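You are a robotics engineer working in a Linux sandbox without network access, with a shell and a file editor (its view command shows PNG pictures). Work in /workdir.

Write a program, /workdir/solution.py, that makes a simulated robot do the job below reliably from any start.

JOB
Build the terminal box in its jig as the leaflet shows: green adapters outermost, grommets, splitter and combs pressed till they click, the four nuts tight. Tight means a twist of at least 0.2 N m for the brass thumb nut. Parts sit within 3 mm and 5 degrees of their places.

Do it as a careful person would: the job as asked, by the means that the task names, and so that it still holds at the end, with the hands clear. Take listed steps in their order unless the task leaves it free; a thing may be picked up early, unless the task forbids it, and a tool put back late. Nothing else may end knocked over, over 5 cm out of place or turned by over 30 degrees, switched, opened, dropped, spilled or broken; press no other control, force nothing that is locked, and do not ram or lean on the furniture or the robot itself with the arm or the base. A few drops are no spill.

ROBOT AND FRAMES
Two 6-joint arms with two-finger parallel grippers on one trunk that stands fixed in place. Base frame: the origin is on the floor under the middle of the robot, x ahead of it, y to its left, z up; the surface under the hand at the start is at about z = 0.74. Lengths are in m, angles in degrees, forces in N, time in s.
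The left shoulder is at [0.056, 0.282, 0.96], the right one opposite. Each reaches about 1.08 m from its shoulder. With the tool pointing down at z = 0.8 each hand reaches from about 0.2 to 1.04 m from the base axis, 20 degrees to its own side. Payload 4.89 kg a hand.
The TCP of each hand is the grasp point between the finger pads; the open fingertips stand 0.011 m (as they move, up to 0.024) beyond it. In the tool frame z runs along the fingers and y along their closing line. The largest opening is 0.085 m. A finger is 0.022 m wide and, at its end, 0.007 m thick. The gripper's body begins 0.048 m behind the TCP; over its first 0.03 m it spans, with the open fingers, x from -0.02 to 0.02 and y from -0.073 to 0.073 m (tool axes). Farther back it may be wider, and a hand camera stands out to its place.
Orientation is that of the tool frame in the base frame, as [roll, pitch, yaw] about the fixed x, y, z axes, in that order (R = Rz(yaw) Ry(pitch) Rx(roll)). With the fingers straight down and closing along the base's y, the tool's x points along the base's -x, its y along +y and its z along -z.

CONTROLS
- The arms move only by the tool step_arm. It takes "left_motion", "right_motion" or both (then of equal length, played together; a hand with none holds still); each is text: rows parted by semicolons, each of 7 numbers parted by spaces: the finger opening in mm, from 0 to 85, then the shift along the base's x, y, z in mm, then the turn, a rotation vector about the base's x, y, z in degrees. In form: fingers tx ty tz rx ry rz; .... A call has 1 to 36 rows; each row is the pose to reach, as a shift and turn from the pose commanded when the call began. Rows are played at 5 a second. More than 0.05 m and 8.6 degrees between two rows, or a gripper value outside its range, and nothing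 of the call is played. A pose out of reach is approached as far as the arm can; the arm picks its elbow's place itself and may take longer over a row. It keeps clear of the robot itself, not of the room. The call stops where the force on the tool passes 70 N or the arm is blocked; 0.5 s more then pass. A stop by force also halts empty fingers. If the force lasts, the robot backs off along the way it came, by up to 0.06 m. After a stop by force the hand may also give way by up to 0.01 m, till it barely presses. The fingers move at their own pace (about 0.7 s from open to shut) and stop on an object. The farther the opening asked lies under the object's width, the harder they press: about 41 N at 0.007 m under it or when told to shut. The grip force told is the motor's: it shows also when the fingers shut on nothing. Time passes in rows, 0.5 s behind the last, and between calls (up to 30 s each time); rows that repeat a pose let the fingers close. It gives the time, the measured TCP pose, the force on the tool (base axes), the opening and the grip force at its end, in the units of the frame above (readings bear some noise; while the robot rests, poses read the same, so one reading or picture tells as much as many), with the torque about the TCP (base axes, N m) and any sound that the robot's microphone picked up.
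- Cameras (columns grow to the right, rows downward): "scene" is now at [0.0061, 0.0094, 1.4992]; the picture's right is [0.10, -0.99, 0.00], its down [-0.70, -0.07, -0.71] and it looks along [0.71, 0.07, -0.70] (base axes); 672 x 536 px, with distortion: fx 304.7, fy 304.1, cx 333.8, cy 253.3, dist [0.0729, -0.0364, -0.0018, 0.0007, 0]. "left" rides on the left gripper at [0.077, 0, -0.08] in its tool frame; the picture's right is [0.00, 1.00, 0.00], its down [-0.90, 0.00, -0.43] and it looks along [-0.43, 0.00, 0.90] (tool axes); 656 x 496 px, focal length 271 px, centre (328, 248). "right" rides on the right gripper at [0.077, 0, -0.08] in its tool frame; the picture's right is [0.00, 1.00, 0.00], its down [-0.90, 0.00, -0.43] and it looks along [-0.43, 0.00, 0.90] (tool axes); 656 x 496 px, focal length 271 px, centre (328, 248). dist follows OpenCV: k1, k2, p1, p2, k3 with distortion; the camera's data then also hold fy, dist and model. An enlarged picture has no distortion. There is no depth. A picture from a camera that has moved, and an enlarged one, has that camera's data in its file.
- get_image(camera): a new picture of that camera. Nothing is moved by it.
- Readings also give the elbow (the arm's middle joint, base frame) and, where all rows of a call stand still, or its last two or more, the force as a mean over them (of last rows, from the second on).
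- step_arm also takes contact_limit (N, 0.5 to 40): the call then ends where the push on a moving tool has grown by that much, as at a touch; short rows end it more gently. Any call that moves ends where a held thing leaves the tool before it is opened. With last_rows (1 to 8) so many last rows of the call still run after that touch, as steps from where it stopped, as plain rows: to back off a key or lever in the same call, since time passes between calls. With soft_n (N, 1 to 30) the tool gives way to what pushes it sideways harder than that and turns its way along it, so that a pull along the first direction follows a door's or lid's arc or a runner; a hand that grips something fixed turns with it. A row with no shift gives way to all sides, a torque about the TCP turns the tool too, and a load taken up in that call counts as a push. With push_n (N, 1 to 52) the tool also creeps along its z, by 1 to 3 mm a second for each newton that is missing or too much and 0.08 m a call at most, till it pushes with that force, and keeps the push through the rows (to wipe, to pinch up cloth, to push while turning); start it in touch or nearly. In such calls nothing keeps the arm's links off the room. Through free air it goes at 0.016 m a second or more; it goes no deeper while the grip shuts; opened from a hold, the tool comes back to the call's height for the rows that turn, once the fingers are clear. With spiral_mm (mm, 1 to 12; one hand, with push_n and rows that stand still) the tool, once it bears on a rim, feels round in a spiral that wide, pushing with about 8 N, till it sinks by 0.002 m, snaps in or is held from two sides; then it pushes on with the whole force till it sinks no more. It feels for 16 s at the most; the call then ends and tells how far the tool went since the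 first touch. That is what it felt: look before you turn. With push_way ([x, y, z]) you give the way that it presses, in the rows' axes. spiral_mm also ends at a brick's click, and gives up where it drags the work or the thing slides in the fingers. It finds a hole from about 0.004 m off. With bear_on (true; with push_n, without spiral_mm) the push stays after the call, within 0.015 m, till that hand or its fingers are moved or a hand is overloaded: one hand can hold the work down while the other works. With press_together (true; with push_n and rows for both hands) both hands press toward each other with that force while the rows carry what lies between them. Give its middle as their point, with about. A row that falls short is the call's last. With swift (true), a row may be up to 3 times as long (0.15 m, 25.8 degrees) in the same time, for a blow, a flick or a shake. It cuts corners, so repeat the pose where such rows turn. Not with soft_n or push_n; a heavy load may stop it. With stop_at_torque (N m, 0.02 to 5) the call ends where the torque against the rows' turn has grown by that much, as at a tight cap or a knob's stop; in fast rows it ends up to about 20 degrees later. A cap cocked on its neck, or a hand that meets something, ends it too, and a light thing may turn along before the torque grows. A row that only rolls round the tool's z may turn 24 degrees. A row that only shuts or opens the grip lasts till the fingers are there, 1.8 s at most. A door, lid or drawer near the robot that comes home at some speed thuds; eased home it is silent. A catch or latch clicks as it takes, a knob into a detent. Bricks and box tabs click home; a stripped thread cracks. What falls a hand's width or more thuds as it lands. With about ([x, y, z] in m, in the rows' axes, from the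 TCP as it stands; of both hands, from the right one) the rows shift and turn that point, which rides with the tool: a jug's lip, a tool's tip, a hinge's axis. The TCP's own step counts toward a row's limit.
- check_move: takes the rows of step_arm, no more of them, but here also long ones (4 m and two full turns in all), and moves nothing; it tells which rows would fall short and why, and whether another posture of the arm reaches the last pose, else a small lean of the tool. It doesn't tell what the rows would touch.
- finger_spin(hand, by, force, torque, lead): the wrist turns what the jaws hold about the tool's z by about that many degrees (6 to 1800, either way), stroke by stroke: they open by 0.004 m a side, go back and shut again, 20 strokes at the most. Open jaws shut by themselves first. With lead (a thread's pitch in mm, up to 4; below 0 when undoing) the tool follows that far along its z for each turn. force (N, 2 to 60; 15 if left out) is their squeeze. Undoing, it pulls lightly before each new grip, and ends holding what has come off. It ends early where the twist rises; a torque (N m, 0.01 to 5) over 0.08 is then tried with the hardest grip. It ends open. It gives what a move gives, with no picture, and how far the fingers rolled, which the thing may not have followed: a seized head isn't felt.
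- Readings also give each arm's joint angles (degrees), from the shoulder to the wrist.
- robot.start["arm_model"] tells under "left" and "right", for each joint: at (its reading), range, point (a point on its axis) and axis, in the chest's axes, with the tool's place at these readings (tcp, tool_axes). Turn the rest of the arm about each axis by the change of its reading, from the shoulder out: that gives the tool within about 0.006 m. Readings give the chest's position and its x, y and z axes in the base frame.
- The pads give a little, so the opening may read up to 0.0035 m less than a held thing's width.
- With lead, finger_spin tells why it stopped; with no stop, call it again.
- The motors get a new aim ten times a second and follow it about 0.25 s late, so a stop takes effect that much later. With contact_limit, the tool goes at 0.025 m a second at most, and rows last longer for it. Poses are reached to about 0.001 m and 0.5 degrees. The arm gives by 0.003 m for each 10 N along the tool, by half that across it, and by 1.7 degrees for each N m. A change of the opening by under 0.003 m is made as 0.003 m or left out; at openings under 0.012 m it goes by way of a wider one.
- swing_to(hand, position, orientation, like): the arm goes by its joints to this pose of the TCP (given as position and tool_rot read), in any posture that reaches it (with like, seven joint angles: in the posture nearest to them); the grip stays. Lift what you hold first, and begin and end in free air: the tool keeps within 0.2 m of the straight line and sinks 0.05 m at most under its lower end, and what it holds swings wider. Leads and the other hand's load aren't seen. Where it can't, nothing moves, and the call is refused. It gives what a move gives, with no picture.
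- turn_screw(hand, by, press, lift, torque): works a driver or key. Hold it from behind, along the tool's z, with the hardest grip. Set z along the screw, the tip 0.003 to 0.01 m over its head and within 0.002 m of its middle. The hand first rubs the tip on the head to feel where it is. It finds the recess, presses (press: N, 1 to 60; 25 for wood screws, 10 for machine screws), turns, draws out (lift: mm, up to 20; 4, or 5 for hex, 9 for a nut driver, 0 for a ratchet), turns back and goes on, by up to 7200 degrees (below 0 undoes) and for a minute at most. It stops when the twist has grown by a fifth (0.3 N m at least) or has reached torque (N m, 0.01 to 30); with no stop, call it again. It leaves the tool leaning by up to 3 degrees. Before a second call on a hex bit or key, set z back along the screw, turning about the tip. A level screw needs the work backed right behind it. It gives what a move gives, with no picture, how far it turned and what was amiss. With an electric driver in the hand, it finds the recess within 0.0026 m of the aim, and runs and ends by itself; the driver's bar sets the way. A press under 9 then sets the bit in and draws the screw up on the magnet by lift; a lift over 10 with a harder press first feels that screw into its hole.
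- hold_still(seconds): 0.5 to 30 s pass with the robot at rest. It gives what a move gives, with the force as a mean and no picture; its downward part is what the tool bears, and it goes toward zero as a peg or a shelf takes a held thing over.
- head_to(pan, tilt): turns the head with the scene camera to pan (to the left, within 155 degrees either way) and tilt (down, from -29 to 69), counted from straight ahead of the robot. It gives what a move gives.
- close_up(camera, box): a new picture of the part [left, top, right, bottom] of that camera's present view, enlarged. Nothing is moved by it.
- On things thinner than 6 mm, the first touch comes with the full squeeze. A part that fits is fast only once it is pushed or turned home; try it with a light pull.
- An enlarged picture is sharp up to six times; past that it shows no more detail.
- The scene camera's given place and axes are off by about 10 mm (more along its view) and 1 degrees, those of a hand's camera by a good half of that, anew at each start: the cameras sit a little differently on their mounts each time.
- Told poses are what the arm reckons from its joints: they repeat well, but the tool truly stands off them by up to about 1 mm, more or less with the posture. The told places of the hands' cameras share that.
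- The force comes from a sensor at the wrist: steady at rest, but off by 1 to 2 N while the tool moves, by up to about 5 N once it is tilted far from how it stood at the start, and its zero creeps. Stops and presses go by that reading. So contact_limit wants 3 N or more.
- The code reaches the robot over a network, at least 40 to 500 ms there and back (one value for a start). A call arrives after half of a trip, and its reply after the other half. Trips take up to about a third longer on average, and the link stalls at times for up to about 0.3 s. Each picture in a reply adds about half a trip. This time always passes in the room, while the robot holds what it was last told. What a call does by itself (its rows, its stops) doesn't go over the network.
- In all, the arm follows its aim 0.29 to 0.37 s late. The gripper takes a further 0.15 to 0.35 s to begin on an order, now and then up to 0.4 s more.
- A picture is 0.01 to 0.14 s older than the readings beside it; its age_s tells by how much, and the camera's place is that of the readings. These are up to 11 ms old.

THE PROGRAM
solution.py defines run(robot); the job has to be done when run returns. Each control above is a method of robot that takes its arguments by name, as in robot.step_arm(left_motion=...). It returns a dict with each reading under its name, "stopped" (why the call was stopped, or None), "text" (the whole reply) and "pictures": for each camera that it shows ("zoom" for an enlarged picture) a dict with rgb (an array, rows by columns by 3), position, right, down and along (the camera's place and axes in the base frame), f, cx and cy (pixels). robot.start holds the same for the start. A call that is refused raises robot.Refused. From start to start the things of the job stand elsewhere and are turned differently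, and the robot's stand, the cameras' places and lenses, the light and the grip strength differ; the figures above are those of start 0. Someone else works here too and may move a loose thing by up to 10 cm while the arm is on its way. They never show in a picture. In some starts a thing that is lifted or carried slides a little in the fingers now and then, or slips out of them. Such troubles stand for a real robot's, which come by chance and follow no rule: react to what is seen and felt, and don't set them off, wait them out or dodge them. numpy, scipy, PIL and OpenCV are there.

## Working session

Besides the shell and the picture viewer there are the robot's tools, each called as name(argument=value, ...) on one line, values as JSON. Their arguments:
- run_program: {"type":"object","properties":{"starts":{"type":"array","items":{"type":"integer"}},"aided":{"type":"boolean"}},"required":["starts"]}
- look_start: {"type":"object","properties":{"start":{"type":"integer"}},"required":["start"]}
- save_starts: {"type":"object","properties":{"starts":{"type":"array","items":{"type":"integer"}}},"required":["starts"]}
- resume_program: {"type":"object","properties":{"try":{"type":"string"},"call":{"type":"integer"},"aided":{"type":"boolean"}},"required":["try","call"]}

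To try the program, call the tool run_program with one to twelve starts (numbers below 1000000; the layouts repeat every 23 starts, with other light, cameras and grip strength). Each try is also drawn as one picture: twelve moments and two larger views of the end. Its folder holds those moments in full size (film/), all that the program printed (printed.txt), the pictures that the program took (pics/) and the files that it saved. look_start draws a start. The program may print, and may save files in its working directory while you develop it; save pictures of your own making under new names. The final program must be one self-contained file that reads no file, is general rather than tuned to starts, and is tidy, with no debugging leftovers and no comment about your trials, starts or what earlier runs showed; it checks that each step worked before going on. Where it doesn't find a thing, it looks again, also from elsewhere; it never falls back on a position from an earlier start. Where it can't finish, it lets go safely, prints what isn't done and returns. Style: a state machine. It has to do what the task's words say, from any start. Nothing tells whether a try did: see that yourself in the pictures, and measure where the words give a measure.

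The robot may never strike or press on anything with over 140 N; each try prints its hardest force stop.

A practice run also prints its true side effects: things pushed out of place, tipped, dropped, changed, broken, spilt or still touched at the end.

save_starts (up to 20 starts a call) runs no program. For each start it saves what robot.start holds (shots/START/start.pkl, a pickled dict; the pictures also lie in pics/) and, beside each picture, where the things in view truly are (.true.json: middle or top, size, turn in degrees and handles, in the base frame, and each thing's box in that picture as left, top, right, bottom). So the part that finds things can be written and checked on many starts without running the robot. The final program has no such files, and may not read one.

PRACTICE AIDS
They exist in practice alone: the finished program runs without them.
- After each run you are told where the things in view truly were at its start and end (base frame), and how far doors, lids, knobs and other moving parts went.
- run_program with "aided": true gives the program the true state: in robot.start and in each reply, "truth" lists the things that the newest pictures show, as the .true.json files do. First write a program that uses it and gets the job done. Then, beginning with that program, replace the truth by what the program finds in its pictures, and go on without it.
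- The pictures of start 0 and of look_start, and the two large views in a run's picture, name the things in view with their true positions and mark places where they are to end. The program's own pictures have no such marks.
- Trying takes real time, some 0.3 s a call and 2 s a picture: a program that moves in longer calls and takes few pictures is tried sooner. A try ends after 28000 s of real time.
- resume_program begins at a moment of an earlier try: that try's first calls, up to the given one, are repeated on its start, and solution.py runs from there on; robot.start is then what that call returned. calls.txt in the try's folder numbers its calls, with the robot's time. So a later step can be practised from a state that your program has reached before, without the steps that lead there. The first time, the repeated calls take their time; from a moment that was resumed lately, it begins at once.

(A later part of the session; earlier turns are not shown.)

run_program(starts=[2,3,4,5,6,7,8,9,10,11,12,13], aided=true)

```text
start 2: the program ran to its end; ended at 436 s after 221 calls; force stops 0; side effects: none; picture: runs/012_start2/film.png
truly, at the start (base frame, m): green duplex adapter middle [0.68, -0.125, 0.753], turned 84.0 degrees; blue duplex adapter middle [0.65, 0.072, 0.753], turned 59.0 degrees; blue duplex adapter middle [0.771, -0.235, 0.753], turned -142.0 degrees; green duplex adapter middle [0.84, -0.326, 0.753], turned 69.0 degrees; drying capsule middle [0.745, -0.169, 0.759], turned -104.0 degrees; white splice cassette middle [0.693, 0.618, 0.746], turned 158.0 degrees; yellow splice cassette middle [0.759, 0.333, 0.746], turned -89.0 degrees; cassette lid middle [0.964, 0.21, 0.744], turned -96.0 degrees; rim gasket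 middle [0.925, -0.138, 0.744], turned 90.0 degrees; housing cover middle [0.899, 0.436, 0.753], turned -92.0 degrees; cable grommet middle [0.712, 0.437, 0.749], turned -154.0 degrees; cable grommet middle [0.682, 0.343, 0.749], turned 62.0 degrees; mini splitter middle [0.756, -0.059, 0.746], turned -98.0 degrees; splice comb middle [0.696, 0.502, 0.744], turned -88.0 degrees; splice comb middle [0.827, 0.609, 0.744], turned 172.0 degrees; brass thumb nut middle [0.648, 0.528, 0.747], turned -133.0 degrees
truly, at the end (base frame, m): green duplex adapter middle [0.75, 0.084, 0.767], turned 90.0 degrees; blue duplex adapter middle [0.78, 0.084, 0.767], turned 90.0 degrees; blue duplex adapter middle [0.771, -0.235, 0.753], turned -142.0 degrees; green duplex adapter middle [0.84, -0.326, 0.753], turned 69.0 degrees; drying capsule middle [0.745, -0.169, 0.759], turned -104.0 degrees; white splice cassette middle [0.693, 0.618, 0.746], turned 158.0 degrees; yellow splice cassette middle [0.759, 0.333, 0.746], turned -89.0 degrees; cassette lid middle [0.964, 0.21, 0.744], turned -96.0 degrees; rim gasket middle [0.925, -0.138, 0.744], turned 90.0 degrees; housing cover middle [0.899, 0.436, 0.753], turned -92.0 degrees; cable grommet middle [0.823, 0.249, 0.77], turned -90.0 degrees; cable grommet middle [0.767, 0.249, 0.77], turned 90.0 degrees; mini splitter middle [0.756, -0.059, 0.746], turned -98.0 degrees; splice comb middle [0.763, 0.509, 0.744], turned -95.0 degrees; splice comb middle [0.827, 0.609, 0.744], turned 172.0 degrees; brass thumb nut middle [0.648, 0.528, 0.747], turned -133.0 degrees
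PICK: the blue adapter isn't where it was
PICK: the blue adapter isn't where it was
PICK: the blue adapter isn't where it was
PICK: the blue adapter isn't where it was
PICK: the blue adapter isn't where it was
PICK: the blue adapter isn't where it was
PICK: the blue adapter isn't where it was
PICK: the blue adapter isn't where it was
PICK: the blue adapter isn't where it was
PICK: the blue adapter isn't where it was
PICK: the blue adapter isn't where it was
PICK: the blue adapter isn't where it was
Not done: the blue adapter isn't built in.
Not done: the green adapter isn't built in.
Not done: the capsule isn't built in.
Not done: the splitter isn't built in.
Not done: the white cassette isn't built in.
Not done: the comb isn't built in.
Not done: the yellow cassette isn't built in.
Not done: the comb isn't built in.
Not done: the lid isn't built in.
Not done: the gasket isn't built in.
Not done: the cover isn't built in.

start 3: the program ran to its end; ended at 758 s after 325 calls; force stops 0; side effects: none; picture: runs/012_start3/film.png
truly, at the start (base frame, m): green duplex adapter middle [0.98, 0.037, 0.753], turned -154.0 degrees; blue duplex adapter middle [0.71, -0.118, 0.753], turned -83.0 degrees; blue duplex adapter middle [0.761, -0.165, 0.753], turned -55.0 degrees; green duplex adapter middle [0.644, -0.009, 0.753], turned 144.0 degrees; drying capsule middle [0.732, -0.018, 0.759], turned -94.0 degrees; white splice cassette middle [0.735, 0.525, 0.746], turned -90.0 degrees; yellow splice cassette middle [0.668, 0.374, 0.746], turned 180.0 degrees; cassette lid middle [0.968, 0.186, 0.744], turned -107.0 degrees; rim gasket middle [0.889, -0.132, 0.744], turned -90.0 degrees; housing cover middle [0.882, 0.499, 0.753], turned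 -86.0 degrees; cable grommet middle [0.953, 0.334, 0.749], turned 27.0 degrees; cable grommet middle [0.754, 0.347, 0.749], turned 86.0 degrees; mini splitter middle [0.701, -0.068, 0.746], turned 5.0 degrees; splice comb middle [0.739, 0.656, 0.744], turned -16.0 degrees; splice comb middle [0.634, 0.53, 0.744], turned -96.0 degrees; brass thumb nut middle [0.628, 0.078, 0.747], turned 24.0 degrees
truly, at the end (base frame, m): green duplex adapter middle [0.75, 0.083, 0.767], turned -90.0 degrees; blue duplex adapter middle [0.78, 0.083, 0.767], turned -90.0 degrees; blue duplex adapter middle [0.81, 0.083, 0.767], turned -90.0 degrees; green duplex adapter middle [0.84, 0.083, 0.767], turned 90.0 degrees; drying capsule middle [0.834, 0.124, 0.763], turned -94.0 degrees; white splice cassette middle [0.735, 0.525, 0.746], turned -90.0 degrees; yellow splice cassette middle [0.682, 0.401, 0.746], turned -179.0 degrees; cassette lid middle [0.968, 0.186, 0.744], turned -107.0 degrees; rim gasket middle [0.889, -0.132, 0.744], turned -90.0 degrees; housing cover middle [0.882, 0.499, 0.753], turned -86.0 degrees; cable grommet middle [0.823, 0.249, 0.77], turned 90.0 degrees; cable grommet middle [0.767, 0.249, 0.77], turned 90.0 degrees; mini splitter middle [0.701, -0.068, 0.746], turned 5.0 degrees; splice comb middle [0.739, 0.656, 0.744], turned -16.0 degrees; splice comb middle [0.634, 0.53, 0.744], turned -96.0 degrees; brass thumb nut middle [0.628, 0.078, 0.747], turned 24.0 degrees
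PICK: the splitter isn't where it was
PICK: the splitter isn't where it was
PICK: the splitter isn't where it was
PICK: the splitter isn't where it was
PICK: the splitter isn't where it was
PICK: the splitter isn't where it was
PICK: the splitter isn't where it was
PICK: the splitter isn't where it was
PICK: the splitter isn't where it was
PICK: the splitter isn't where it was
PICK: the splitter isn't where it was
PICK: the splitter isn't where it was
Not done: the splitter isn't built in.
Not done: the white cassette isn't built in.
Not done: the comb isn't built in.
Not done: the yellow cassette isn't built in.
Not done: the comb isn't built in.
Not done: the lid isn't built in.
Not done: the gasket isn't built in.
Not done: the cover isn't built in.

start 4: the program ran to its end; ended at 895 s after 473 calls; force stops 0; side effects: none; picture: runs/012_start4/film.png
truly, at the start (base frame, m): green duplex adapter middle [0.8, -0.271, 0.753], turned 80.0 degrees; blue duplex adapter middle [0.632, -0.136, 0.753], turned -178.0 degrees; blue duplex adapter middle [0.648, -0.046, 0.753], turned 104.0 degrees; green duplex adapter middle [0.797, -0.176, 0.753], turned -111.0 degrees; drying capsule middle [0.691, -0.166, 0.759], turned -116.0 degrees; white splice cassette middle [0.68, 0.597, 0.746], turned 59.0 degrees; yellow splice cassette middle [0.759, 0.327, 0.746], turned -75.0 degrees; cassette lid middle [0.954, 0.123, 0.744], turned 73.0 degrees; rim gasket middle [0.954, -0.231, 0.744], turned 138.0 degrees; housing cover middle [0.902, 0.528, 0.753], turned -83.0 degrees; cable grommet middle [0.716, -0.07, 0.749], turned 24.0 degrees; cable grommet middle [0.673, 0.105, 0.749], turned 175.0 degrees; mini splitter middle [0.936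, -0.012, 0.746], turned 0.0 degrees; splice comb middle [0.838, 0.368, 0.744], turned 8.0 degrees; splice comb middle [0.638, 0.453, 0.744], turned -123.0 degrees; brass thumb nut middle [0.623, 0.047, 0.747], turned -12.0 degrees
truly, at the end (base frame, m): rim gasket middle [0.796, 0.1, 0.786], turned 90.0 degrees; housing cover middle [0.795, 0.1, 0.803], turned 90.0 degrees; cable grommet middle [0.823, 0.199, 0.77], turned -90.0 degrees; cable grommet middle [0.767, 0.199, 0.77], turned -90.0 degrees; brass thumb nut middle [0.623, 0.047, 0.747], turned -12.0 degrees; brass thumb nut middle [0.594, 0.095, 0.747], turned -85.0 degrees; brass thumb nut middle [0.691, -0.217, 0.747], turned -164.0 degrees; brass thumb nut middle [0.646, 0.155, 0.747], turned -17.0 degrees; boot guide middle [0.54, -0.755, 0.754], turned -90.0 degrees
PICK: the grommet isn't where it was
PICK: the lid has slipped out of the fingers

start 5: the program ran to its end; ended at 260 s after 109 calls; force stops 0; side effects: none; picture: runs/012_start5/film.png
truly, at the start (base frame, m): green duplex adapter middle [0.664, 0.116, 0.753], turned -109.0 degrees; blue duplex adapter middle [0.697, -0.201, 0.753], turned -121.0 degrees; blue duplex adapter middle [0.86, -0.356, 0.753], turned -51.0 degrees; green duplex adapter middle [1.003, -0.029, 0.753], turned -16.0 degrees; drying capsule middle [0.804, -0.043, 0.759], turned -148.0 degrees; white splice cassette middle [0.713, 0.322, 0.746], turned -106.0 degrees; yellow splice cassette middle [0.751, 0.507, 0.746], turned 67.0 degrees; cassette lid middle [0.958, 0.151, 0.744], turned -91.0 degrees; rim gasket middle [0.873, -0.191, 0.744], turned -86.0 degrees; housing cover middle [0.951, 0.52, 0.753], turned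 154.0 degrees; cable grommet middle [0.636, 0.297, 0.749], turned -131.0 degrees; cable grommet middle [0.919, 0.274, 0.749], turned 150.0 degrees; mini splitter middle [0.68, -0.057, 0.746], turned 174.0 degrees; splice comb middle [0.652, 0.448, 0.744], turned -123.0 degrees; splice comb middle [0.642, 0.557, 0.744], turned -127.0 degrees; brass thumb nut middle [0.665, 0.062, 0.747], turned -85.0 degrees
truly, at the end (base frame, m): green duplex adapter middle [0.664, 0.116, 0.753], turned -109.0 degrees; blue duplex adapter middle [0.697, -0.201, 0.753], turned -121.0 degrees; blue duplex adapter middle [0.86, -0.356, 0.753], turned -51.0 degrees; green duplex adapter middle [1.003, -0.029, 0.753], turned -16.0 degrees; drying capsule middle [0.804, -0.043, 0.759], turned -148.0 degrees; white splice cassette middle [0.713, 0.322, 0.746], turned -106.0 degrees; yellow splice cassette middle [0.751, 0.507, 0.746], turned 67.0 degrees; cassette lid middle [0.958, 0.151, 0.744], turned -91.0 degrees; rim gasket middle [0.873, -0.191, 0.744], turned -86.0 degrees; housing cover middle [0.951, 0.52, 0.753], turned 154.0 degrees; cable grommet middle [0.636, 0.297, 0.749], turned -131.0 degrees; cable grommet middle [0.896, 0.273, 0.749], turned -30.0 degrees; mini splitter middle [0.68, -0.057, 0.746], turned 174.0 degrees; splice comb middle [0.652, 0.448, 0.744], turned -123.0 degrees; splice comb middle [0.642, 0.557, 0.744], turned -127.0 degrees; brass thumb nut middle [0.665, 0.062, 0.747], turned -85.0 degrees
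PICK: the grommet isn't where it was
PICK: the grommet isn't where it was
PICK: the grommet isn't where it was
PICK: the grommet isn't where it was
PICK: the grommet isn't where it was
PICK: the grommet isn't where it was
PICK: the grommet isn't where it was
PICK: the grommet isn't where it was
PICK: the grommet isn't where it was
PICK: the grommet isn't where it was
PICK: the grommet isn't where it was
Not done: the grommet isn't built in.
Not done: the grommet isn't built in.
Not done: the green adapter isn't built in.
Not done: the blue adapter isn't built in.
Not done: the blue adapter isn't built in.
Not done: the green adapter isn't built in.
Not done: the capsule isn't built in.
Not done: the splitter isn't built in.
Not done: the white cassette isn't built in.
Not done: the comb isn't built in.
Not done: the yellow cassette isn't built in.
Not done: the comb isn't built in.
Not done: the lid isn't built in.
Not done: the gasket isn't built in.
Not done: the cover isn't built in.

start 6: the program ran to its end; ended at 912 s after 480 calls; force stops 0; side effects: none; picture: runs/012_start6/film.png
truly, at the start (base frame, m): green duplex adapter middle [0.638, -0.231, 0.753], turned -59.0 degrees; blue duplex adapter middle [0.982, 0.005, 0.753], turned -75.0 degrees; blue duplex adapter middle [0.663, -0.302, 0.753], turned -64.0 degrees; green duplex adapter middle [0.707, -0.191, 0.753], turned -88.0 degrees; drying capsule middle [0.612, -0.073, 0.759], turned -145.0 degrees; white splice cassette middle [0.713, 0.462, 0.746], turned -100.0 degrees; yellow splice cassette middle [0.728, 0.308, 0.746], turned -86.0 degrees; cassette lid middle [0.966, 0.125, 0.744], turned -87.0 degrees; rim gasket middle [0.911, -0.161, 0.744], turned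 35.0 degrees; housing cover middle [0.903, 0.354, 0.753], turned -13.0 degrees; cable grommet middle [0.665, 0.067, 0.749], turned 14.0 degrees; cable grommet middle [0.913, 0.538, 0.749], turned -99.0 degrees; mini splitter middle [0.683, -0.086, 0.746], turned -54.0 degrees; splice comb middle [0.622, 0.575, 0.744], turned -28.0 degrees; splice comb middle [0.656, 0.209, 0.744], turned 151.0 degrees; brass thumb nut middle [0.653, 0.365, 0.747], turned 16.0 degrees
truly, at the end (base frame, m): rim gasket middle [0.796, 0.1, 0.786], turned 90.0 degrees; housing cover middle [0.796, 0.1, 0.803], turned -90.0 degrees; cable grommet middle [0.768, 0.199, 0.77], turned 90.0 degrees; cable grommet middle [0.824, 0.199, 0.77], turned -90.0 degrees; brass thumb nut middle [0.653, 0.365, 0.747], turned 16.0 degrees; brass thumb nut middle [0.649, 0.296, 0.747], turned -95.0 degrees; brass thumb nut middle [0.632, 0.134, 0.747], turned -145.0 degrees; brass thumb nut middle [0.745, -0.237, 0.747], turned -134.0 degrees; boot guide middle [0.54, -0.755, 0.754], turned -90.0 degrees
PICK: the green adapter isn't where it was
INSERT: the capsule doesn't go in
PICK: the gasket isn't between the fingers

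start 7: the program ran to its end; ended at 815 s after 459 calls; force stops 0; side effects: none; picture: runs/012_start7/film.png
truly, at the start (base frame, m): green duplex adapter middle [0.95, 0.07, 0.753], turned -161.0 degrees; blue duplex adapter middle [0.804, 0.005, 0.753], turned 62.0 degrees; blue duplex adapter middle [0.812, -0.182, 0.753], turned 147.0 degrees; green duplex adapter middle [0.658, -0.006, 0.753], turned -161.0 degrees; drying capsule middle [0.673, -0.162, 0.759], turned -114.0 degrees; white splice cassette middle [0.694, 0.559, 0.746], turned -94.0 degrees; yellow splice cassette middle [0.787, 0.403, 0.746], turned -82.0 degrees; cassette lid middle [0.947, 0.254, 0.744], turned -101.0 degrees; rim gasket middle [0.937, -0.107, 0.744], turned 85.0 degrees; housing cover middle [0.982, 0.566, 0.753], turned -178.0 degrees; cable grommet middle [0.72, 0.465, 0.749], turned -163.0 degrees; cable grommet middle [0.771, 0.712, 0.749], turned -32.0 degrees; mini splitter middle [0.68, -0.109, 0.746], turned 19.0 degrees; splice comb middle [0.78, 0.599, 0.744], turned 156.0 degrees; splice comb middle [0.689, 0.386, 0.744], turned 93.0 degrees; brass thumb nut middle [0.589, 0.061, 0.747], turned 67.0 degrees
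truly, at the end (base frame, m): green duplex adapter middle [0.75, 0.134, 0.767], turned -90.0 degrees; blue duplex adapter middle [0.78, 0.134, 0.767], turned 90.0 degrees; blue duplex adapter middle [0.811, 0.134, 0.767], turned 89.0 degrees; green duplex adapter middle [0.841, 0.134, 0.767], turned -90.0 degrees; drying capsule middle [0.834, 0.174, 0.763], turned -114.0 degrees; white splice cassette middle [0.783, 0.211, 0.758], turned 90.0 degrees; yellow splice cassette middle [0.783, 0.212, 0.77], turned 90.0 degrees; cassette lid middle [0.783, 0.212, 0.78], turned 90.0 degrees; rim gasket middle [0.937, -0.107, 0.744], turned 85.0 degrees; housing cover middle [0.982, 0.566, 0.753], turned -178.0 degrees; cable grommet middle [0.768, 0.299, 0.77], turned -90.0 degrees; cable grommet middle [0.824, 0.299, 0.77], turned -90.0 degrees; mini splitter middle [0.834, 0.229, 0.771], turned 90.0 degrees; brass thumb nut middle [0.589, 0.061, 0.747], turned 67.0 degrees; brass thumb nut middle [0.641, 0.434, 0.747], turned -127.0 degrees; brass thumb nut middle [0.648, 0.106, 0.747], turned 44.0 degrees
PICK: the gasket isn't where it was
PICK: the gasket isn't where it was
PICK: the gasket isn't where it was
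PICK: the gasket isn't where it was
PICK: the gasket isn't where it was
PICK: the gasket isn't where it was
PICK: the gasket isn't where it was
PICK: the gasket isn't where it was
PICK: the gasket isn't where it was
PICK: the gasket isn't where it was
Not done: the gasket isn't built in.
Not done: the cover isn't built in.

start 8: the program ran to its end; ended at 1075 s after 506 calls; force stops 0; side effects: none; picture: runs/012_start8/film.png
truly, at the start (base frame, m): green duplex adapter middle [0.722, 0.018, 0.753], turned 99.0 degrees; blue duplex adapter middle [0.891, -0.302, 0.753], turned 41.0 degrees; blue duplex adapter middle [0.808, -0.088, 0.753], turned -23.0 degrees; green duplex adapter middle [0.971, 0.193, 0.753], turned -63.0 degrees; drying capsule middle [0.854, -0.001, 0.759], turned -81.0 degrees; white splice cassette middle [0.783, 0.562, 0.746], turned -78.0 degrees; yellow splice cassette middle [0.741, 0.401, 0.746], turned -84.0 degrees; cassette lid middle [1.0, 0.052, 0.744], turned -71.0 degrees; rim gasket middle [1.036, -0.178, 0.744], turned 104.0 degrees; housing cover middle [0.946, 0.54, 0.753], turned 98.0 degrees; cable grommet middle [0.96, 0.376, 0.749], turned 139.0 degrees; cable grommet middle [0.674, 0.34, 0.749], turned 35.0 degrees; mini splitter middle [0.693, 0.273, 0.746], turned 140.0 degrees; splice comb middle [0.831, 0.718, 0.744], turned -44.0 degrees; splice comb middle [0.674, 0.631, 0.744], turned -157.0 degrees; brass thumb nut middle [0.677, 0.15, 0.747], turned -129.0 degrees
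truly, at the end (base frame, m): rim gasket middle [0.846, 0.199, 0.786], turned 90.0 degrees; housing cover middle [0.845, 0.2, 0.803], turned -90.0 degrees; cable grommet middle [0.817, 0.299, 0.77], turned 90.0 degrees; cable grommet middle [0.873, 0.299, 0.77], turned -90.0 degrees; brass thumb nut middle [0.677, 0.15, 0.747], turned -129.0 degrees; brass thumb nut middle [0.698, 0.1, 0.747], turned 27.0 degrees; brass thumb nut middle [1.025, 0.291, 0.747], turned -116.0 degrees; brass thumb nut middle [0.856, 0.054, 0.747], turned 68.0 degrees; boot guide middle [0.59, -0.655, 0.754], turned -90.0 degrees; polishing plate middle [0.605, -0.815, 0.787], turned -78.0 degrees
PICK: the grommet isn't where it was
STAGE: the blue adapter has slipped out of the fingers
INSERT: the splitter has slipped out of the fingers

start 9: the program ran to its end; ended at 927 s after 448 calls; force stops 0; side effects: none; picture: runs/012_start9/film.png
truly, at the start (base frame, m): green duplex adapter middle [0.762, -0.212, 0.753], turned -129.0 degrees; blue duplex adapter middle [0.916, 0.059, 0.753], turned 133.0 degrees; blue duplex adapter middle [0.702, 0.035, 0.753], turned 61.0 degrees; green duplex adapter middle [0.638, 0.122, 0.753], turned 179.0 degrees; drying capsule middle [0.828, -0.028, 0.759], turned -82.0 degrees; white splice cassette middle [0.728, 0.671, 0.746], turned -6.0 degrees; yellow splice cassette middle [0.752, 0.49, 0.746], turned 91.0 degrees; cassette lid middle [0.956, 0.188, 0.744], turned -106.0 degrees; rim gasket middle [0.886, -0.197, 0.744], turned 93.0 degrees; housing cover middle [0.942, 0.569, 0.753], turned 35.0 degrees; cable grommet middle [0.97, 0.307, 0.749], turned -124.0 degrees; cable grommet middle [0.63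, 0.382, 0.749], turned 59.0 degrees; mini splitter middle [0.648, 0.24, 0.746], turned -108.0 degrees; splice comb middle [0.61, 0.471, 0.744], turned 148.0 degrees; splice comb middle [0.679, 0.601, 0.744], turned 90.0 degrees; brass thumb nut middle [0.695, 0.391, 0.747], turned -161.0 degrees
truly, at the end (base frame, m): rim gasket middle [0.796, 0.2, 0.786], turned 90.0 degrees; housing cover middle [0.796, 0.2, 0.803], turned -90.0 degrees; cable grommet middle [0.768, 0.299, 0.77], turned 90.0 degrees; cable grommet middle [0.824, 0.299, 0.77], turned 90.0 degrees; brass thumb nut middle [0.695, 0.391, 0.747], turned -161.0 degrees; brass thumb nut middle [0.66, -0.021, 0.747], turned -14.0 degrees; brass thumb nut middle [0.68, -0.17, 0.747], turned -119.0 degrees; brass thumb nut middle [0.734, -0.102, 0.747], turned 57.0 degrees; boot guide middle [0.54, -0.655, 0.754], turned -90.0 degrees; polishing plate middle [0.555, -0.815, 0.787], turned -78.0 degrees

start 10: the program ran to its end; ended at 1768 s after 749 calls; force stops 0; side effects: none; picture: runs/012_start10/film.png
truly, at the start (base frame, m): green duplex adapter middle [0.676, -0.023, 0.753], turned -78.0 degrees; blue duplex adapter middle [0.797, 0.003, 0.753], turned 161.0 degrees; blue duplex adapter middle [0.71, -0.175, 0.753], turned -13.0 degrees; green duplex adapter middle [0.755, -0.238, 0.753], turned -39.0 degrees; drying capsule middle [0.612, 0.03, 0.759], turned 90.0 degrees; white splice cassette middle [0.762, 0.555, 0.746], turned -47.0 degrees; yellow splice cassette middle [0.662, 0.362, 0.746], turned -108.0 degrees; cassette lid middle [0.962, 0.073, 0.744], turned -77.0 degrees; rim gasket middle [0.895, -0.146, 0.744], turned -86.0 degrees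; housing cover middle [0.951, 0.52, 0.753], turned -3.0 degrees; cable grommet middle [0.952, 0.207, 0.749], turned -153.0 degrees; cable grommet middle [0.728, 0.644, 0.749], turned -94.0 degrees; mini splitter middle [0.64, 0.091, 0.746], turned -113.0 degrees; splice comb middle [0.667, 0.453, 0.744], turned 179.0 degrees; splice comb middle [0.766, 0.307, 0.744], turned -145.0 degrees; brass thumb nut middle [0.669, 0.214, 0.747], turned 85.0 degrees
truly, at the end (base frame, m): 
INSERT: the grommet has slipped out of the fingers
PICK: the comb isn't where it was
INSERT: the comb doesn't go in
STAGE: the comb has slipped out of the fingers
Not done: the comb isn't built in.
Not done: the lid isn't built in.
Not done: the gasket isn't built in.
Not done: the cover isn't built in.

start 11: the program ran to its end; ended at 1812 s after 766 calls; force stops 0; side effects: none; picture: runs/012_start11/film.png
truly, at the start (base frame, m): green duplex adapter middle [0.856, -0.254, 0.753], turned -68.0 degrees; blue duplex adapter middle [0.656, 0.038, 0.753], turned 91.0 degrees; blue duplex adapter middle [0.812, 0.048, 0.753], turned -103.0 degrees; green duplex adapter middle [0.875, -0.124, 0.753], turned -166.0 degrees; drying capsule middle [0.783, -0.112, 0.759], turned 133.0 degrees; white splice cassette middle [0.734, 0.717, 0.746], turned 19.0 degrees; yellow splice cassette middle [0.787, 0.489, 0.746], turned -92.0 degrees; cassette lid middle [1.041, 0.19, 0.744], turned 112.0 degrees; rim gasket middle [0.977, -0.028, 0.744], turned -89.0 degrees; housing cover middle [0.972, 0.545, 0.753], turned -1.0 degrees; cable grommet middle [0.671, 0.49, 0.749], turned 56.0 degrees; cable grommet middle [0.836, 0.395, 0.749], turned 104.0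 degrees; mini splitter middle [0.736, -0.053, 0.746], turned -24.0 degrees; splice comb middle [0.753, 0.635, 0.744], turned -25.0 degrees; splice comb middle [0.691, 0.412, 0.744], turned 105.0 degrees; brass thumb nut middle [0.709, 0.339, 0.747], turned -29.0 degrees
truly, at the end (base frame, m): green duplex adapter middle [0.89, 0.184, 0.767], turned -90.0 degrees; blue duplex adapter middle [0.86, 0.184, 0.767], turned 90.0 degrees; blue duplex adapter middle [0.829, 0.184, 0.767], turned -90.0 degrees; green duplex adapter middle [0.8, 0.184, 0.767], turned -90.0 degrees; drying capsule middle [0.883, 0.224, 0.763], turned 133.0 degrees; white splice cassette middle [0.832, 0.263, 0.758], turned -90.0 degrees; yellow splice cassette middle [0.832, 0.262, 0.77], turned 90.0 degrees; cassette lid middle [1.041, 0.19, 0.744], turned 112.0 degrees; rim gasket middle [0.977, -0.028, 0.744], turned -89.0 degrees; housing cover middle [0.972, 0.545, 0.753], turned -1.0 degrees; cable grommet middle [0.873, 0.35, 0.77], turned 90.0 degrees; cable grommet middle [0.817, 0.35, 0.77], turned 90.0 degrees; mini splitter middle [0.883, 0.28, 0.771], turned 90.0 degrees; splice comb middle [0.844, 0.26, 0.777], turned -127.0 degrees; brass thumb nut middle [0.709, 0.339, 0.747], turned -29.0 degrees; brass thumb nut middle [0.672, 0.165, 0.747], turned -68.0 degrees
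PICK: the green adapter isn't where it was
INSERT: the green adapter doesn't go in
INSERT: the yellow cassette has slipped out of the fingers
INSERT: the comb has slipped out of the fingers
Not done: the comb isn't built in.
Not done: the lid isn't built in.
Not done: the gasket isn't built in.
Not done: the cover isn't built in.

start 12: the program ran to its end; ended at 893 s after 497 calls; force stops 0; side effects: none; picture: runs/012_start12/film.png
truly, at the start (base frame, m): green duplex adapter middle [0.674, -0.073, 0.753], turned -130.0 degrees; blue duplex adapter middle [0.665, 0.091, 0.753], turned -29.0 degrees; blue duplex adapter middle [0.674, -0.148, 0.753], turned 11.0 degrees; green duplex adapter middle [0.616, 0.019, 0.753], turned -167.0 degrees; drying capsule middle [0.635, -0.187, 0.759], turned 12.0 degrees; white splice cassette middle [0.743, 0.557, 0.746], turned -88.0 degrees; yellow splice cassette middle [0.735, 0.332, 0.746], turned -82.0 degrees; cassette lid middle [0.946, 0.103, 0.744], turned 93.0 degrees; rim gasket middle [0.874, -0.219, 0.744], turned -41.0 degrees; housing cover middle [0.935, 0.474, 0.753], turned 150.0 degrees; cable grommet middle [0.842, 0.257, 0.749], turned -115.0 degrees; cable grommet middle [0.642, 0.142, 0.749], turned -34.0 degrees; mini splitter middle [0.983, -0.012, 0.746], turned -22.0 degrees; splice comb middle [0.699, 0.432, 0.744], turned -78.0 degrees; splice comb middle [0.636, 0.482, 0.744], turned -125.0 degrees; brass thumb nut middle [0.903, 0.245, 0.747], turned 164.0 degrees
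truly, at the end (base frame, m): rim gasket middle [0.796, 0.099, 0.786], turned -90.0 degrees; housing cover middle [0.796, 0.1, 0.803], turned 90.0 degrees; cable grommet middle [0.768, 0.199, 0.77], turned 90.0 degrees; cable grommet middle [0.824, 0.199, 0.77], turned -90.0 degrees; brass thumb nut middle [0.903, 0.245, 0.747], turned 164.0 degrees; brass thumb nut middle [0.651, 0.25, 0.747], turned -79.0 degrees; brass thumb nut middle [0.66, 0.315, 0.747], turned -168.0 degrees; brass thumb nut middle [0.657, -0.267, 0.747], turned 145.0 degrees; boot guide middle [0.54, -0.755, 0.754], turned -90.0 degrees
PICK: the splitter isn't where it was
PICK: the gasket isn't between the fingers
PICK: the gasket isn't between the fingers
PICK: the gasket isn't between the fingers
PICK: the gasket isn't between the fingers
PICK: the gasket isn't between the fingers
PICK: the gasket isn't between the fingers

start 13: the program ran to its end; ended at 384 s after 190 calls; force stops 0; side effects: none; picture: runs/012_start13/film.png
truly, at the start (base frame, m): green duplex adapter middle [0.653, -0.2, 0.753], turned 56.0 degrees; blue duplex adapter middle [0.782, -0.027, 0.753], turned 134.0 degrees; blue duplex adapter middle [0.71, -0.157, 0.753], turned 97.0 degrees; green duplex adapter middle [0.657, -0.294, 0.753], turned -20.0 degrees; drying capsule middle [0.659, -0.008, 0.759], turned 165.0 degrees; white splice cassette middle [0.776, 0.515, 0.746], turned -119.0 degrees; yellow splice cassette middle [0.729, 0.346, 0.746], turned -86.0 degrees; cassette lid middle [0.96, 0.22, 0.744], turned -118.0 degrees; rim gasket middle [0.864, -0.24, 0.744], turned 113.0 degrees; housing cover middle [1.007, 0.505, 0.753], turned 145.0 degrees; cable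 grommet middle [0.598, 0.24, 0.749], turned -106.0 degrees; cable grommet middle [0.64, 0.304, 0.749], turned 145.0 degrees; mini splitter middle [0.912, -0.076, 0.746], turned -29.0 degrees; splice comb middle [0.793, 0.375, 0.744], turned 74.0 degrees; splice comb middle [0.659, 0.439, 0.744], turned -168.0 degrees; brass thumb nut middle [0.71, -0.013, 0.747], turned 174.0 degrees
truly, at the end (base frame, m): green duplex adapter middle [0.75, 0.084, 0.767], turned 90.0 degrees; blue duplex adapter middle [0.78, 0.083, 0.767], turned 90.0 degrees; blue duplex adapter middle [0.81, 0.084, 0.767], turned 90.0 degrees; green duplex adapter middle [0.657, -0.294, 0.753], turned -20.0 degrees; drying capsule middle [0.659, -0.008, 0.759], turned 165.0 degrees; white splice cassette middle [0.776, 0.515, 0.746], turned -119.0 degrees; yellow splice cassette middle [0.729, 0.346, 0.746], turned -86.0 degrees; cassette lid middle [0.96, 0.22, 0.744], turned -118.0 degrees; rim gasket middle [0.864, -0.24, 0.744], turned 113.0 degrees; housing cover middle [1.007, 0.505, 0.753], turned 145.0 degrees; cable grommet middle [0.823, 0.249, 0.77], turned -90.0 degrees; cable grommet middle [0.767, 0.249, 0.77], turned 90.0 degrees; mini splitter middle [0.912, -0.076, 0.746], turned -29.0 degrees; splice comb middle [0.793, 0.375, 0.744], turned 74.0 degrees; splice comb middle [0.659, 0.439, 0.744], turned -168.0 degrees; brass thumb nut middle [0.71, -0.013, 0.747], turned 174.0 degrees
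AIM: the right arm can't reach there
AIM: the right arm can't reach there
AIM: the right arm can't reach there
AIM: the right arm can't reach there
AIM: the right arm can't reach there
AIM: the right arm can't reach there
AIM: the right arm can't reach there
AIM: the right arm can't reach there
AIM: the right arm can't reach there
AIM: the right arm can't reach there
AIM: the right arm can't reach there
AIM: the right arm can't reach there
Not done: the green adapter isn't built in.
Not done: the capsule isn't built in.
Not done: the splitter isn't built in.
Not done: the white cassette isn't built in.
Not done: the comb isn't built in.
Not done: the yellow cassette isn't built in.
Not done: the comb isn't built in.
Not done: the lid isn't built in.
Not done: the gasket isn't built in.
Not done: the cover isn't built in.
```

```bash
cd /workdir && ls -d runs/012* && python3 dev/sum.py 012_start2 012_start3 012_start4 012_start5 012_start6 012_start7 | cut -c1-330
```

```text
runs/012_start10
runs/012_start11
runs/012_start12
runs/012_start13
runs/012_start2
runs/012_start3
runs/012_start4
runs/012_start5
runs/012_start6
runs/012_start7
runs/012_start8
runs/012_start9
== 012_start2
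[60] grommet l  A100(73) p45 STA A101(85) p84 H60 h69 h75 sh0.4 P P<snap> sh0.8 = 86 z0.4
[101] grommet l  A92(66) p70 STA A105(88) p89 H56 h78 h78 sh0.6 P<snap> sh1.2 = 82 z-0.1
[120] green ada l  A172(85) p88 H54 h78 h78 sh0.0 = 81 z0.3
[141] blue adap l  A166(83) p82 H56 h82 h83 sh0.0 = 83 z0.4
    A-9(47) p07 !![147]the blue adapter isn't where it was!! REC[147] A-13(47) p10 !![155]the blue adapter isn't where it was!! REC[155] A-12(47) p10 !![161]the blue adapter isn't where it was!! REC[161] A-12(47) p09 !![168]the blue adapter isn't where it was!! REC[168] A-9(48) p08 !![175]the blue adapter isn't where it was!! RE
== 012_start3
[73] grommet l  A232(86) p71 STA A154(80) p51 STA A122(86) p83 H61 h74 h78 sh2.0 P<snap> sh1.7 = 84 z1.4
[129] grommet l  A126(80) p73 STA A78(74) p89 STA A113(85) p86 H56 h73 h75(-1.3 0.4 2) sh1.3 P P<snap> sh1.1 = 84 z1.1
[164] green ada l  A186(83) p83 STA A126(71) p87 H56 h84 h86 sh0.5 = 85 z0.4
[183] blue adap l  A180(84) p86 H56 h84 h85 sh-0.1 = 85 z0.3
[204] blue adap l  A187(86) p86 H56 h82 h83 sh0.1 = 85 z0.9
[224] green ada l  A146(76) p85 H48 h63(2.5 0.1 -0) h86(-0.3 3.4 0) sh0.5 = 87 z0.6
[243] capsule l  A99(82) p75 H52(0.3 -0.9 0.1) h82 h80 sh0.2 = 89 z0.3
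    A119(68) A-34(47) p20 !![253]the splitter isn't where it was!! REC[253] A-40(47) p20 !![259]the splitter isn't where it was!! REC[259] A-42(46) p19 !![265]the splitter isn't where it was!! REC[265] A-38(47) p16 !![271]the splitter isn't where it was!! REC[271] A-38(47) p18 !![277]the splitter isn't where it was!! REC[277] A-
== 012_start4
[76] grommet l  A100(80) p64 STA A111(72) p72 STA A80(81) p83 H48 h62 h66 sh1.0 P P<snap> sh1.5 = 80 z0.9
[137] grommet l  A-22(34) A-18(39) A89(70) A60(68) p81 STA A68(77) p01 !![109]the grommet isn't where it was!! REC[109] A A69(70) p81 H44 h65 h64 sh1.2 P P<snap> sh1.4 = 79 z0.3
[160] green ada r  A157(82) p82 H51 h77 h78 sh0.9 = 77 z0.8
[181] blue adap l  A115(69) p78 H44 h72 h73 sh0.4 = 71 z0.4
[200] blue adap l  A52(49) p69 H43 h72 h69 sh-0.2 = 72 z0.1
[221] green ada r  A153(81) p86 H48 h81 h81 sh0.1 = 81 z0.7
[241] capsule l  A73(72) p69 H43 h73 h74 sh-0.1 = 84 z0.7
[284] splitter l  SEA[241] A13(49) p49 STA A26(60) p72 H38 h65 h63(-2.3 1.6 3) sh1.2 P P<snap> sh1.2 = 62 z1.8 tilt3
[305] white cas l  A371(76) p75 H43(0.4 -1.0 0.4) h76 h76 sh0.0 = 81 z0.6
[332] comb l  A153(84) p82 H42(0.4 -1.0 0.2) h72 h75 sh1.7 P P<snap> sh2.6 = 88 z0.4
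[351] yellow ca l  A254(73) p73 H45 h74 h74 sh-0.0 = 81 z0.7
[377] comb l  A192(87) p86 H46(0.9 -0.5 0.3) h77 h81 sh1.5 P P<snap> sh2.1 = 81 z0.2
[426] lid l  A235(85) p83 !![388]the lid has slipped out of the fingers!! REC[388] SEA[390] A246(86) p85 STA A229(85) p71 H43(0.5 -1.0 0.2) h73 h77 sh-0.0 = 88 z1.0
[450] gasket r  A869(69) p65 H44 h73 h73 sh1.0 = 80 z1.3
[470] cover l  A824(75) p67 H33 h74 h74 sh0.7 = 75 z1.0
    LEA[470]
== 012_start5
    A-18(51) p33 !![23]the grommet isn't where it was!! REC[23] A-21(54) p35 STA A-59(29) A23(58) p15 !![47]the grommet isn't where it was!! REC[47] A25(58) p15 !![53]the grommet isn't where it was!! REC[53] A28(58) p16 !![60]the grommet isn't where it was!! REC[60] A26(58) p17 !![67]the grommet isn't where it was!! REC[67] A26(
== 012_start6
[59] grommet l  A122(77) p64 STA A121(85) p80 H57 h73 h76 sh1.5 P<snap> sh1.1 = 86 z0.7
[112] grommet l  A169(79) p66 STA A74(67) p89 STA A127(87) p82 H56 h72 h75 sh0.9 P<snap> sh0.8 = 85 z0.6
[141] green ada r  A191(86) p01 !![117]the green adapter isn't where it was!! REC[117] A A147(78) p79 H46 h75 h75 sh-0.5 = 70 z-0.4
[175] blue adap l  A163(77) p81 STA A146(77) p82 H56 h76 h76 sh-0.2 = 80 z0.1
[195] blue adap r  A114(67) p78 H47 h70 h70 sh-0.0 = 74 z0.4
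[215] green ada l  A148(78) p85 H55 h77 h78 sh0.6 = 85 z0.8
[258] capsule l  A93(78) p82 H50 h80 h79 P !![232]the capsule doesn't go in!! sh9.4 REC[232] STA A97(79) p81 H50 h80 h80 sh0.0 = 88 z0.3
[301] splitter l  A121(67) p79 STA A45(67) p73 H48 h71 h65 sh0.6 P P<snap> sh0.7 = 63 z-0.5
[320] white cas l  A583(89) p87 H50 h85 h85 sh0.0 = 92 z0.2
[345] comb l  A210(90) p86 H50 h75 h78 sh1.7 P P<snap> sh2.4 = 91 z1.3
[365] yellow ca l  A634(92) p91 H55 h45 h84(0.0 2.7 0) sh-0.0 = 89 z0.4
[390] comb l  A198(91) p90 H54 h82 h85 sh1.4 P P<snap> sh2.2 = 91 z0.0
[425] lid l  A211(74) p83 STA A296(92) p82 H53 h86 h87 sh-0.1 = 93 z0.5
[457] gasket r  A644(62) p68 !![436]the gasket isn't between the fingers!! REC[436] A648(62) p60 H39 h72 h72 sh0.7 = 76 z1.3
[478] cover l  A1087(87) p75 H0 h78 h78 sh0.2 = 84 z0.3
    LEA[478]
== 012_start7
[59] grommet l  A100(67) p74 STA A131(88) p87 H56 h62 h65(-1.3 0.6 2) sh1.2 P<snap> sh1.4 = 86 z0.6
[99] grommet l  A43(60) p53 STA A104(87) p89 H52 h63 h69 sh1.3 P P<snap> sh1.6 = 85 z0.7
[134] green ada l  A164(82) p81 STA A100(65) p83 H51 h76 h76 sh0.1 = 76 z0.5
[154] blue adap l  A144(77) p84 H55 h78 h79 sh-0.1 = 79 z0.5
[189] blue adap l  A94(64) p75 STA A82(60) p77 H54 h79 h79 sh-0.0 = 81 z0.6
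[209] green ada l  A97(63) p83 H53 h77 h77 sh-0.1 = 82 z0.4
[228] capsule l  A85(77) p77 H47 h78 h79 sh-0.2 = 89 z-0.2
[270] splitter l  A163(77) p81 STA A54(65) p73 H45 h66 h64(-2.5 1.6 3) sh1.0 P<snap> sh0.6 = 77 z-3.1 tilt6
[289] white cas l  A519(84) p87 H48 h83 h84 sh-0.0 = 91 z0.1
[315] comb l  A180(86) p89 H49 h82 h84 sh1.1 P P<snap> sh1.9 = 93 z0.1
[334] yellow ca l  A537(88) p80 H50 h82 h82 sh-0.0 = 91 z0.3
[359] comb l  A205(92) p87 H52 h83 h84 sh1.0 P P<snap> sh2.3 = 88 z-0.0
[380] lid l  A278(91) p83 H50 h83 h82 sh0.1 = 92 z0.6
    A-297(35) p25 !![386]the gasket isn't where it was!! REC[386] A-316(34) A-324(34) A-295(35) p29 !![399]the gasket isn't where it was!! REC[399] A-243(36) p25 !![405]the gasket isn't where it was!! REC[405] A-314(34) A-298(35) p26 !![414]the gasket isn't where it was!! REC[414] A-303(35) p26 !![420]the gasket isn't where it w
```

```bash
cd /workdir && python3 dev/sum.py 012_start8 012_start9 012_start10 012_start11 012_start12 012_start13 | cut -c1-420; ls -l --time-style=full-iso runs/012*/solution.py runs/012*/log.pkl | cut -c41-50,53-62,79-
```

```text
== 012_start8
[73] grommet l  A99(78) p70 STA A71(63) p66 STA A104(89) p86 H60 h66 h71 P sh1.9 P P<snap> sh1.2 = 83 z1.3
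[121] grommet l  A87(73) p07 !![78]the grommet isn't where it was!! REC[78] A A80(71) p60 STA A113(90) p89 H61 h65 h75 P sh2.4 P<snap> sh1.4 = 83 z0.5
[155] green ada l  A138(72) p73 STA A128(71) p84 H56 h78 h79 sh-0.4 = 83 z0.2 xy-0.6,-1.2
[174] blue adap l  A107(64) p81 H56 h82 h82 sh-0.2 = 84 z0.2
[210] blue adap l  A129(77) p74 STA !![186]the blue adapter has slipped out of the fingers!! REC[186] SEA[188] A125(69) p85 H56 h79 h80 sh-0.0 = 83 z0.2
[230] green ada l  A171(85) p87 H53 h77 h77 sh0.0 = 88 z0.7
[249] capsule l  A113(87) p80 H50 h81 h80 sh0.0 = 89 z0.8
[321] splitter l  SEA[249] A126(69) p72 STA A186(78) p75 STA A86(72) p83 !![291]the splitter has slipped out of the fingers!! sh0.0 REC[291] SEA[293] A57(67) p82 H49 h71 h72 sh1.3 P P<snap> sh0.9 = 75 z-1.5 tilt4
[340] white cas l  A650(92) p92 H52 h86 h86 sh0.0 = 94 z-0.1
[365] comb l  A190(91) p84 H48 h72 h74 sh1.3 P<snap> sh2.3 = 92 z1.0
[385] yellow ca l  A673(94) p88 H56 h87 h88 sh-0.2 = 95 z-0.0
[412] comb l  A197(91) p86 H52 h84 h84 sh1.0 P P<snap> sh2.3 = 87 z-1.4 tilt2
[447] lid l  A370(88) p73 STA A298(92) p84 H54 h87 h72(1.8 -0.8 -1) sh0.2 = 94 z0.1
[485] gasket l  A1150(79) p67 STA A1073(78) p71 H51(1.0 -0.5 -0.1) h56 h56 SPIRAL sh-0.2 = 80 z0.6
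[504] cover l  A1023(86) p80 H39 h80 h80 sh0.3 = 85 z0.3
    LEA[504]
== 012_start9
[71] grommet l  A103(66) p65 STA A93(68) p45 STA A77(82) p86 H61 h70 h68 sh0.4 P P<snap> sh0.8 = 84 z0.5
[113] grommet l  A88(72) p79 STA A94(85) p87 H56 h73 h74 sh0.8 P P<snap> sh0.9 = 81 z0.8
[132] green ada l  A95(64) p74 H53 h63(2.3 0.1 -0) h80(-0.1 3.1 0) sh0.2 = 80 z0.4
[152] blue adap l  A137(77) p82 H56 h77 h75 sh0.0 = 82 z0.5
[185] blue adap l  A87(63) p62 STA A92(63) p82 H56 h76 h75 sh0.3 = 83 z0.7
[222] green ada l  A99(64) p80 STA A137(76) p85 H49 h76 h76 SPIRAL sh0.5 = 84 z0.0 xy-1.5,-0.3
[241] capsule l  A99(84) p73 H45 h79 h81 sh-0.1 = 91 z1.3
[282] splitter l  A106(66) p84 STA A87(70) p79 H48 h69 h74 sh1.0 P P<snap> sh0.5 = 62 z-3.0 tilt3
[302] white cas l  A635(93) p77 H50 h82 h87 sh0.4 = 92 z0.2
[327] comb l  A200(92) p89 H54 h80 h68(-3.5 1.6 5) sh1.8 P P<snap> sh1.9 = 92 z0.6
[346] yellow ca l  A638(93) p91 H54 h85 h85 sh0.0 = 94 z0.2
[371] comb l  A-17(69) p84 H54 h83 h84 sh1.2 P P<snap> sh2.0 = 84 z1.1
[405] lid l  A294(92) p89 STA A290(92) p78 H53 h83 h83 sh-0.1 = 92 z0.8
[426] gasket r  A704(65) p66 H41 h71 h72 sh0.9 = 84 z1.6
[446] cover l  A1019(86) p80 H47 h80 h80 sh0.2 = 84 z0.4
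    LEA[446]
== 012_start10
[75] grommet l  A86(63) p62 STA A86(65) p68 STA A95(82) p79 H53 h65 h70 sh1.6 P P<snap> sh1.6 = 84 z1.7
[128] grommet l  A102(71) p79 STA A93(81) p79 !![100]the grommet has slipped out of the fingers!! sh1.6 REC[100] SEA[102] A101(83) p77 H48 h67 h70(-1.8 0.9 2) sh1.0 P<snap> sh1.2 = 83 z1.0
[148] green ada l  A139(77) p80 H49 h77 h78 sh0.4 = 75 z0.6
[168] blue adap l  A82(57) p75 H48 h77 h77 sh0.5 = 76 z0.9
[189] blue adap l  A64(51) p74 H47 h76 h75 sh0.2 = 77 z0.8
[227] green ada l  A119(68) p74 STA A112(69) p78 H47 h76 h77 SPIRAL sh0.5 = 78 z0.7
[247] capsule l  A78(74) p78 H44 h76 h76 sh0.1 = 87 z0.5
[286] splitter l  A149(71) p77 STA A37(62) p74 H43 h60 h62(-2.7 2.0 3) sh1.2 P P<snap> sh0.9 = 69 z-1.9 tilt5
[305] white cas l  A454(83) p67 H43 h77 h77 sh0.2 = 80 z0.8
[378] comb l  A196(87) p02 !![311]the comb isn't where it was!! REC[311] A A184(87) p83 H45(0.3 -1.1 0.2) h67 h78(-0.3 2.8 -1) SPIRAL !![330]the comb doesn't go in!! sh4.4 REC[330] STA !![333]the comb has slipped out of the fingers!! REC[333] SEA[335] A190(89) p90 H48 h77 h80 sh1.6 P P<snap> sh2.5 = 89 z0.5
[397] yellow ca l  A420(81) p78 H46 h77 h77 sh0.2 = 85 z0.9
    SEA[397] SEA[411] SEA[425] SEA[441] SEA[455] SEA[469] SEA[483] SEA[497] SEA[511] SEA[526] SEA[542] SEA[556] SEA[572] SEA[586] SEA[600] SEA[614] SEA[628] SEA[643] SEA[659] SEA[674] SEA[689] SEA[703] SEA[719] SEA[733] LEA[747]
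== 012_start11
[74] grommet l  A133(68) p58 STA A79(72) p82 STA A95(84) p86 H55 h68 h71 sh1.2 P P<snap> sh1.1 = 85 z-0.1
[114] grommet l  A87(69) p66 STA A94(83) p81 H51 h60 h71 sh1.5 P P<snap> sh1.4 = 82 z0.5
[201] green ada l  A129(75) p81 STA A94(62) p02 !![139]the green adapter isn't where it was!! REC[139] A A148(80) p83 STA A85(59) p76 H52 h70 h77 SPIRAL !![175]the green adapter doesn't go in!! sh1.6 REC[175] STA A91(60) p76 H51 h74 h76 sh0.9 = 72 z0.5
[220] blue adap l  A131(74) p80 H45 h73 h73 sh-0.2 = 77 z0.0
[240] blue adap l  A145(77) p78 H50 h72 h72 SPIRAL sh0.7 = 79 z0.8
[278] green ada l  A115(68) p79 STA A138(76) p78 H46 h76 h77 sh-0.0 = 81 z0.5
[297] capsule l  A92(80) p79 H46 h74 h76 sh0.1 = 87 z0.5
[341] splitter l  A91(64) p68 STA A39(62) p75 H45 h69 h66(-2.3 1.1 3) SPIRAL sh0.7 P<snap> sh1.0 = 52 z-3.9
[360] white cas l  A501(85) p83 H45 h81 h82 sh-0.3 = 88 z0.2
[387] comb l  A170(85) p85 H50 h77 h84 sh1.9 P P<snap> sh2.1 = 89 z0.1
[422] yellow ca l  A521(87) p81 !![399]the yellow cassette has slipped out of the fingers!! sh2.1 REC[399] SEA[401] A530(88) p83 H49 h79 h79 sh0.2 = 88 z0.4
    A197(90) p86 !![433]the comb has slipped out of the fingers!! sh0.2 REC[433] SEA[435] SEA[456] SEA[470] SEA[484] SEA[500] SEA[515] SEA[529] SEA[543] SEA[558] SEA[572] SEA[586] SEA[600] SEA[615] SEA[630] SEA[645] SEA[661] SEA[676] SEA[691] SEA[706] SEA[720] SEA[734] SEA[750] LEA[764]
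== 012_start12
[57] grommet l  A81(71) p68 STA A106(81) p81 H59 h68 h68 sh1.2 P<snap> sh1.6 = 83 z1.4
[96] grommet l  A89(75) p89 STA A91(77) p85 H56 h71 h72 sh1.2 P<snap> sh1.3 = 83 z1.5
[116] green ada l  A123(67) p81 H56 h79 h79 sh-0.2 = 80 z0.7
[139] blue adap l  A97(63) p82 H56 h80 h80 sh-0.2 = 83 z0.3
[159] blue adap l  A92(61) p77 H56 h76 h77 sh0.6 = 82 z0.8
[179] green ada l  A139(72) p86 H53 h80 h80 sh0.1 = 85 z0.8
[199] capsule l  A91(78) p80 H50 h79 h79 sh-0.0 = 89 z0.5
[258] splitter l  SEA[199] A-119(23) A-127(21) A154(76) p79 STA A88(74) p02 !![230]the splitter isn't where it was!! REC[230] A A80(73) p83 H43 h69 h70 sh0.7 P<snap> sh0.9 = 64 z-2.1 tilt3
[278] white cas l  A582(89) p90 H49 h86 h86 sh0.2 = 91 z0.5
[304] comb l  A169(86) p90 H55 h83 h68(-3.0 1.2 6) sh1.8 P P<snap> sh2.4 = 91 z0.5
[324] yellow ca l  A629(92) p90 H51 h87 h87 sh0.3 = 93 z0.6
[349] comb l  A189(89) p80 H49 h79 h84 sh1.1 P P<snap> sh2.3 = 86 z0.6
[383] lid l  A400(93) p87 STA A289(92) p86 H54 h85 h85 sh0.3 = 92 z0.2
[473] gasket r  A893(70) p63 !![395]the gasket isn't between the fingers!! REC[395] A912(70) p77 !![407]the gasket isn't between the fingers!! REC[407] A923(70) p70 !![418]the gasket isn't between the fingers!! REC[418] A905(70) p59 !![430]the gasket isn't between the fingers!! REC[430] A910(70) p75 !![441]the gasket isn't between the fingers!! REC[441] A913(70) p60 !![452]the gasket isn't between the fingers!! REC[4
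[495] cover l  A1082(87) p70 H40 h81 h81 sh0.2 = 83 z0.5 xy1.1,0.1
    LEA[495]
== 012_start13
[73] grommet l  A126(75) p66 STA A138(76) p67 STA A104(87) p87 H57 h63 h72 sh1.3 P P<snap> sh0.9 = 83 z0.5
[113] grommet l  A108(70) p63 STA A98(86) p88 H53 h75 h71 sh0.9 P P<snap> sh0.9 = 81 z0.1
[134] green ada l  A156(79) p84 H53 h79 h79 sh0.3 = 77 z0.6
[154] blue adap l  A118(69) p84 H56 h78 h78 sh0.0 = 81 z0.2
[174] blue adap l  A152(79) p84 H51 h79 h79 sh0.5 = 81 z0.5
    A !![176]the right arm can't reach there!! REC[176] A !![177]the right arm can't reach there!! REC[177] A !![178]the right arm can't reach there!! REC[178] A !![179]the right arm can't reach there!! REC[179] A !![180]the right arm can't reach there!! REC[180] A !![181]the right arm can't reach there!! REC[181] A !![182]the right arm can't reach there!! REC[182] A !![183]the right arm can't reach there!! REC[183] 
-29 18:37:.206523992start10/log.pkl
-29 18:04:.034203430start10/solution.py
-29 18:38:.727033863start11/log.pkl
-29 18:04:.238959797start11/solution.py
-29 18:24:.079003321start12/log.pkl
-29 18:04:.039395102start12/solution.py
-29 18:13:.246978473start13/log.pkl
-29 18:04:.837119263start13/solution.py
-29 18:14:.946980180start2/log.pkl
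-29 18:04:.418658557start2/solution.py
-29 18:20:.062994329start3/log.pkl
-29 18:04:.404664777start3/solution.py
-29 18:25:.591004911start4/log.pkl
-29 18:04:.465789207start4/solution.py
-29 18:10:.718971729start5/log.pkl
-29 18:04:.333346844start5/solution.py
-29 18:25:.191005335start6/log.pkl
-29 18:04:.034938863start6/solution.py
-29 18:23:.439000885start7/log.pkl
-29 18:04:.010004860start7/solution.py
-29 18:31:.395017075start8/log.pkl
-29 18:04:.157529764start8/solution.py
-29 18:26:.907006129start9/log.pkl
-29 18:04:.964215553start9/solution.py
```

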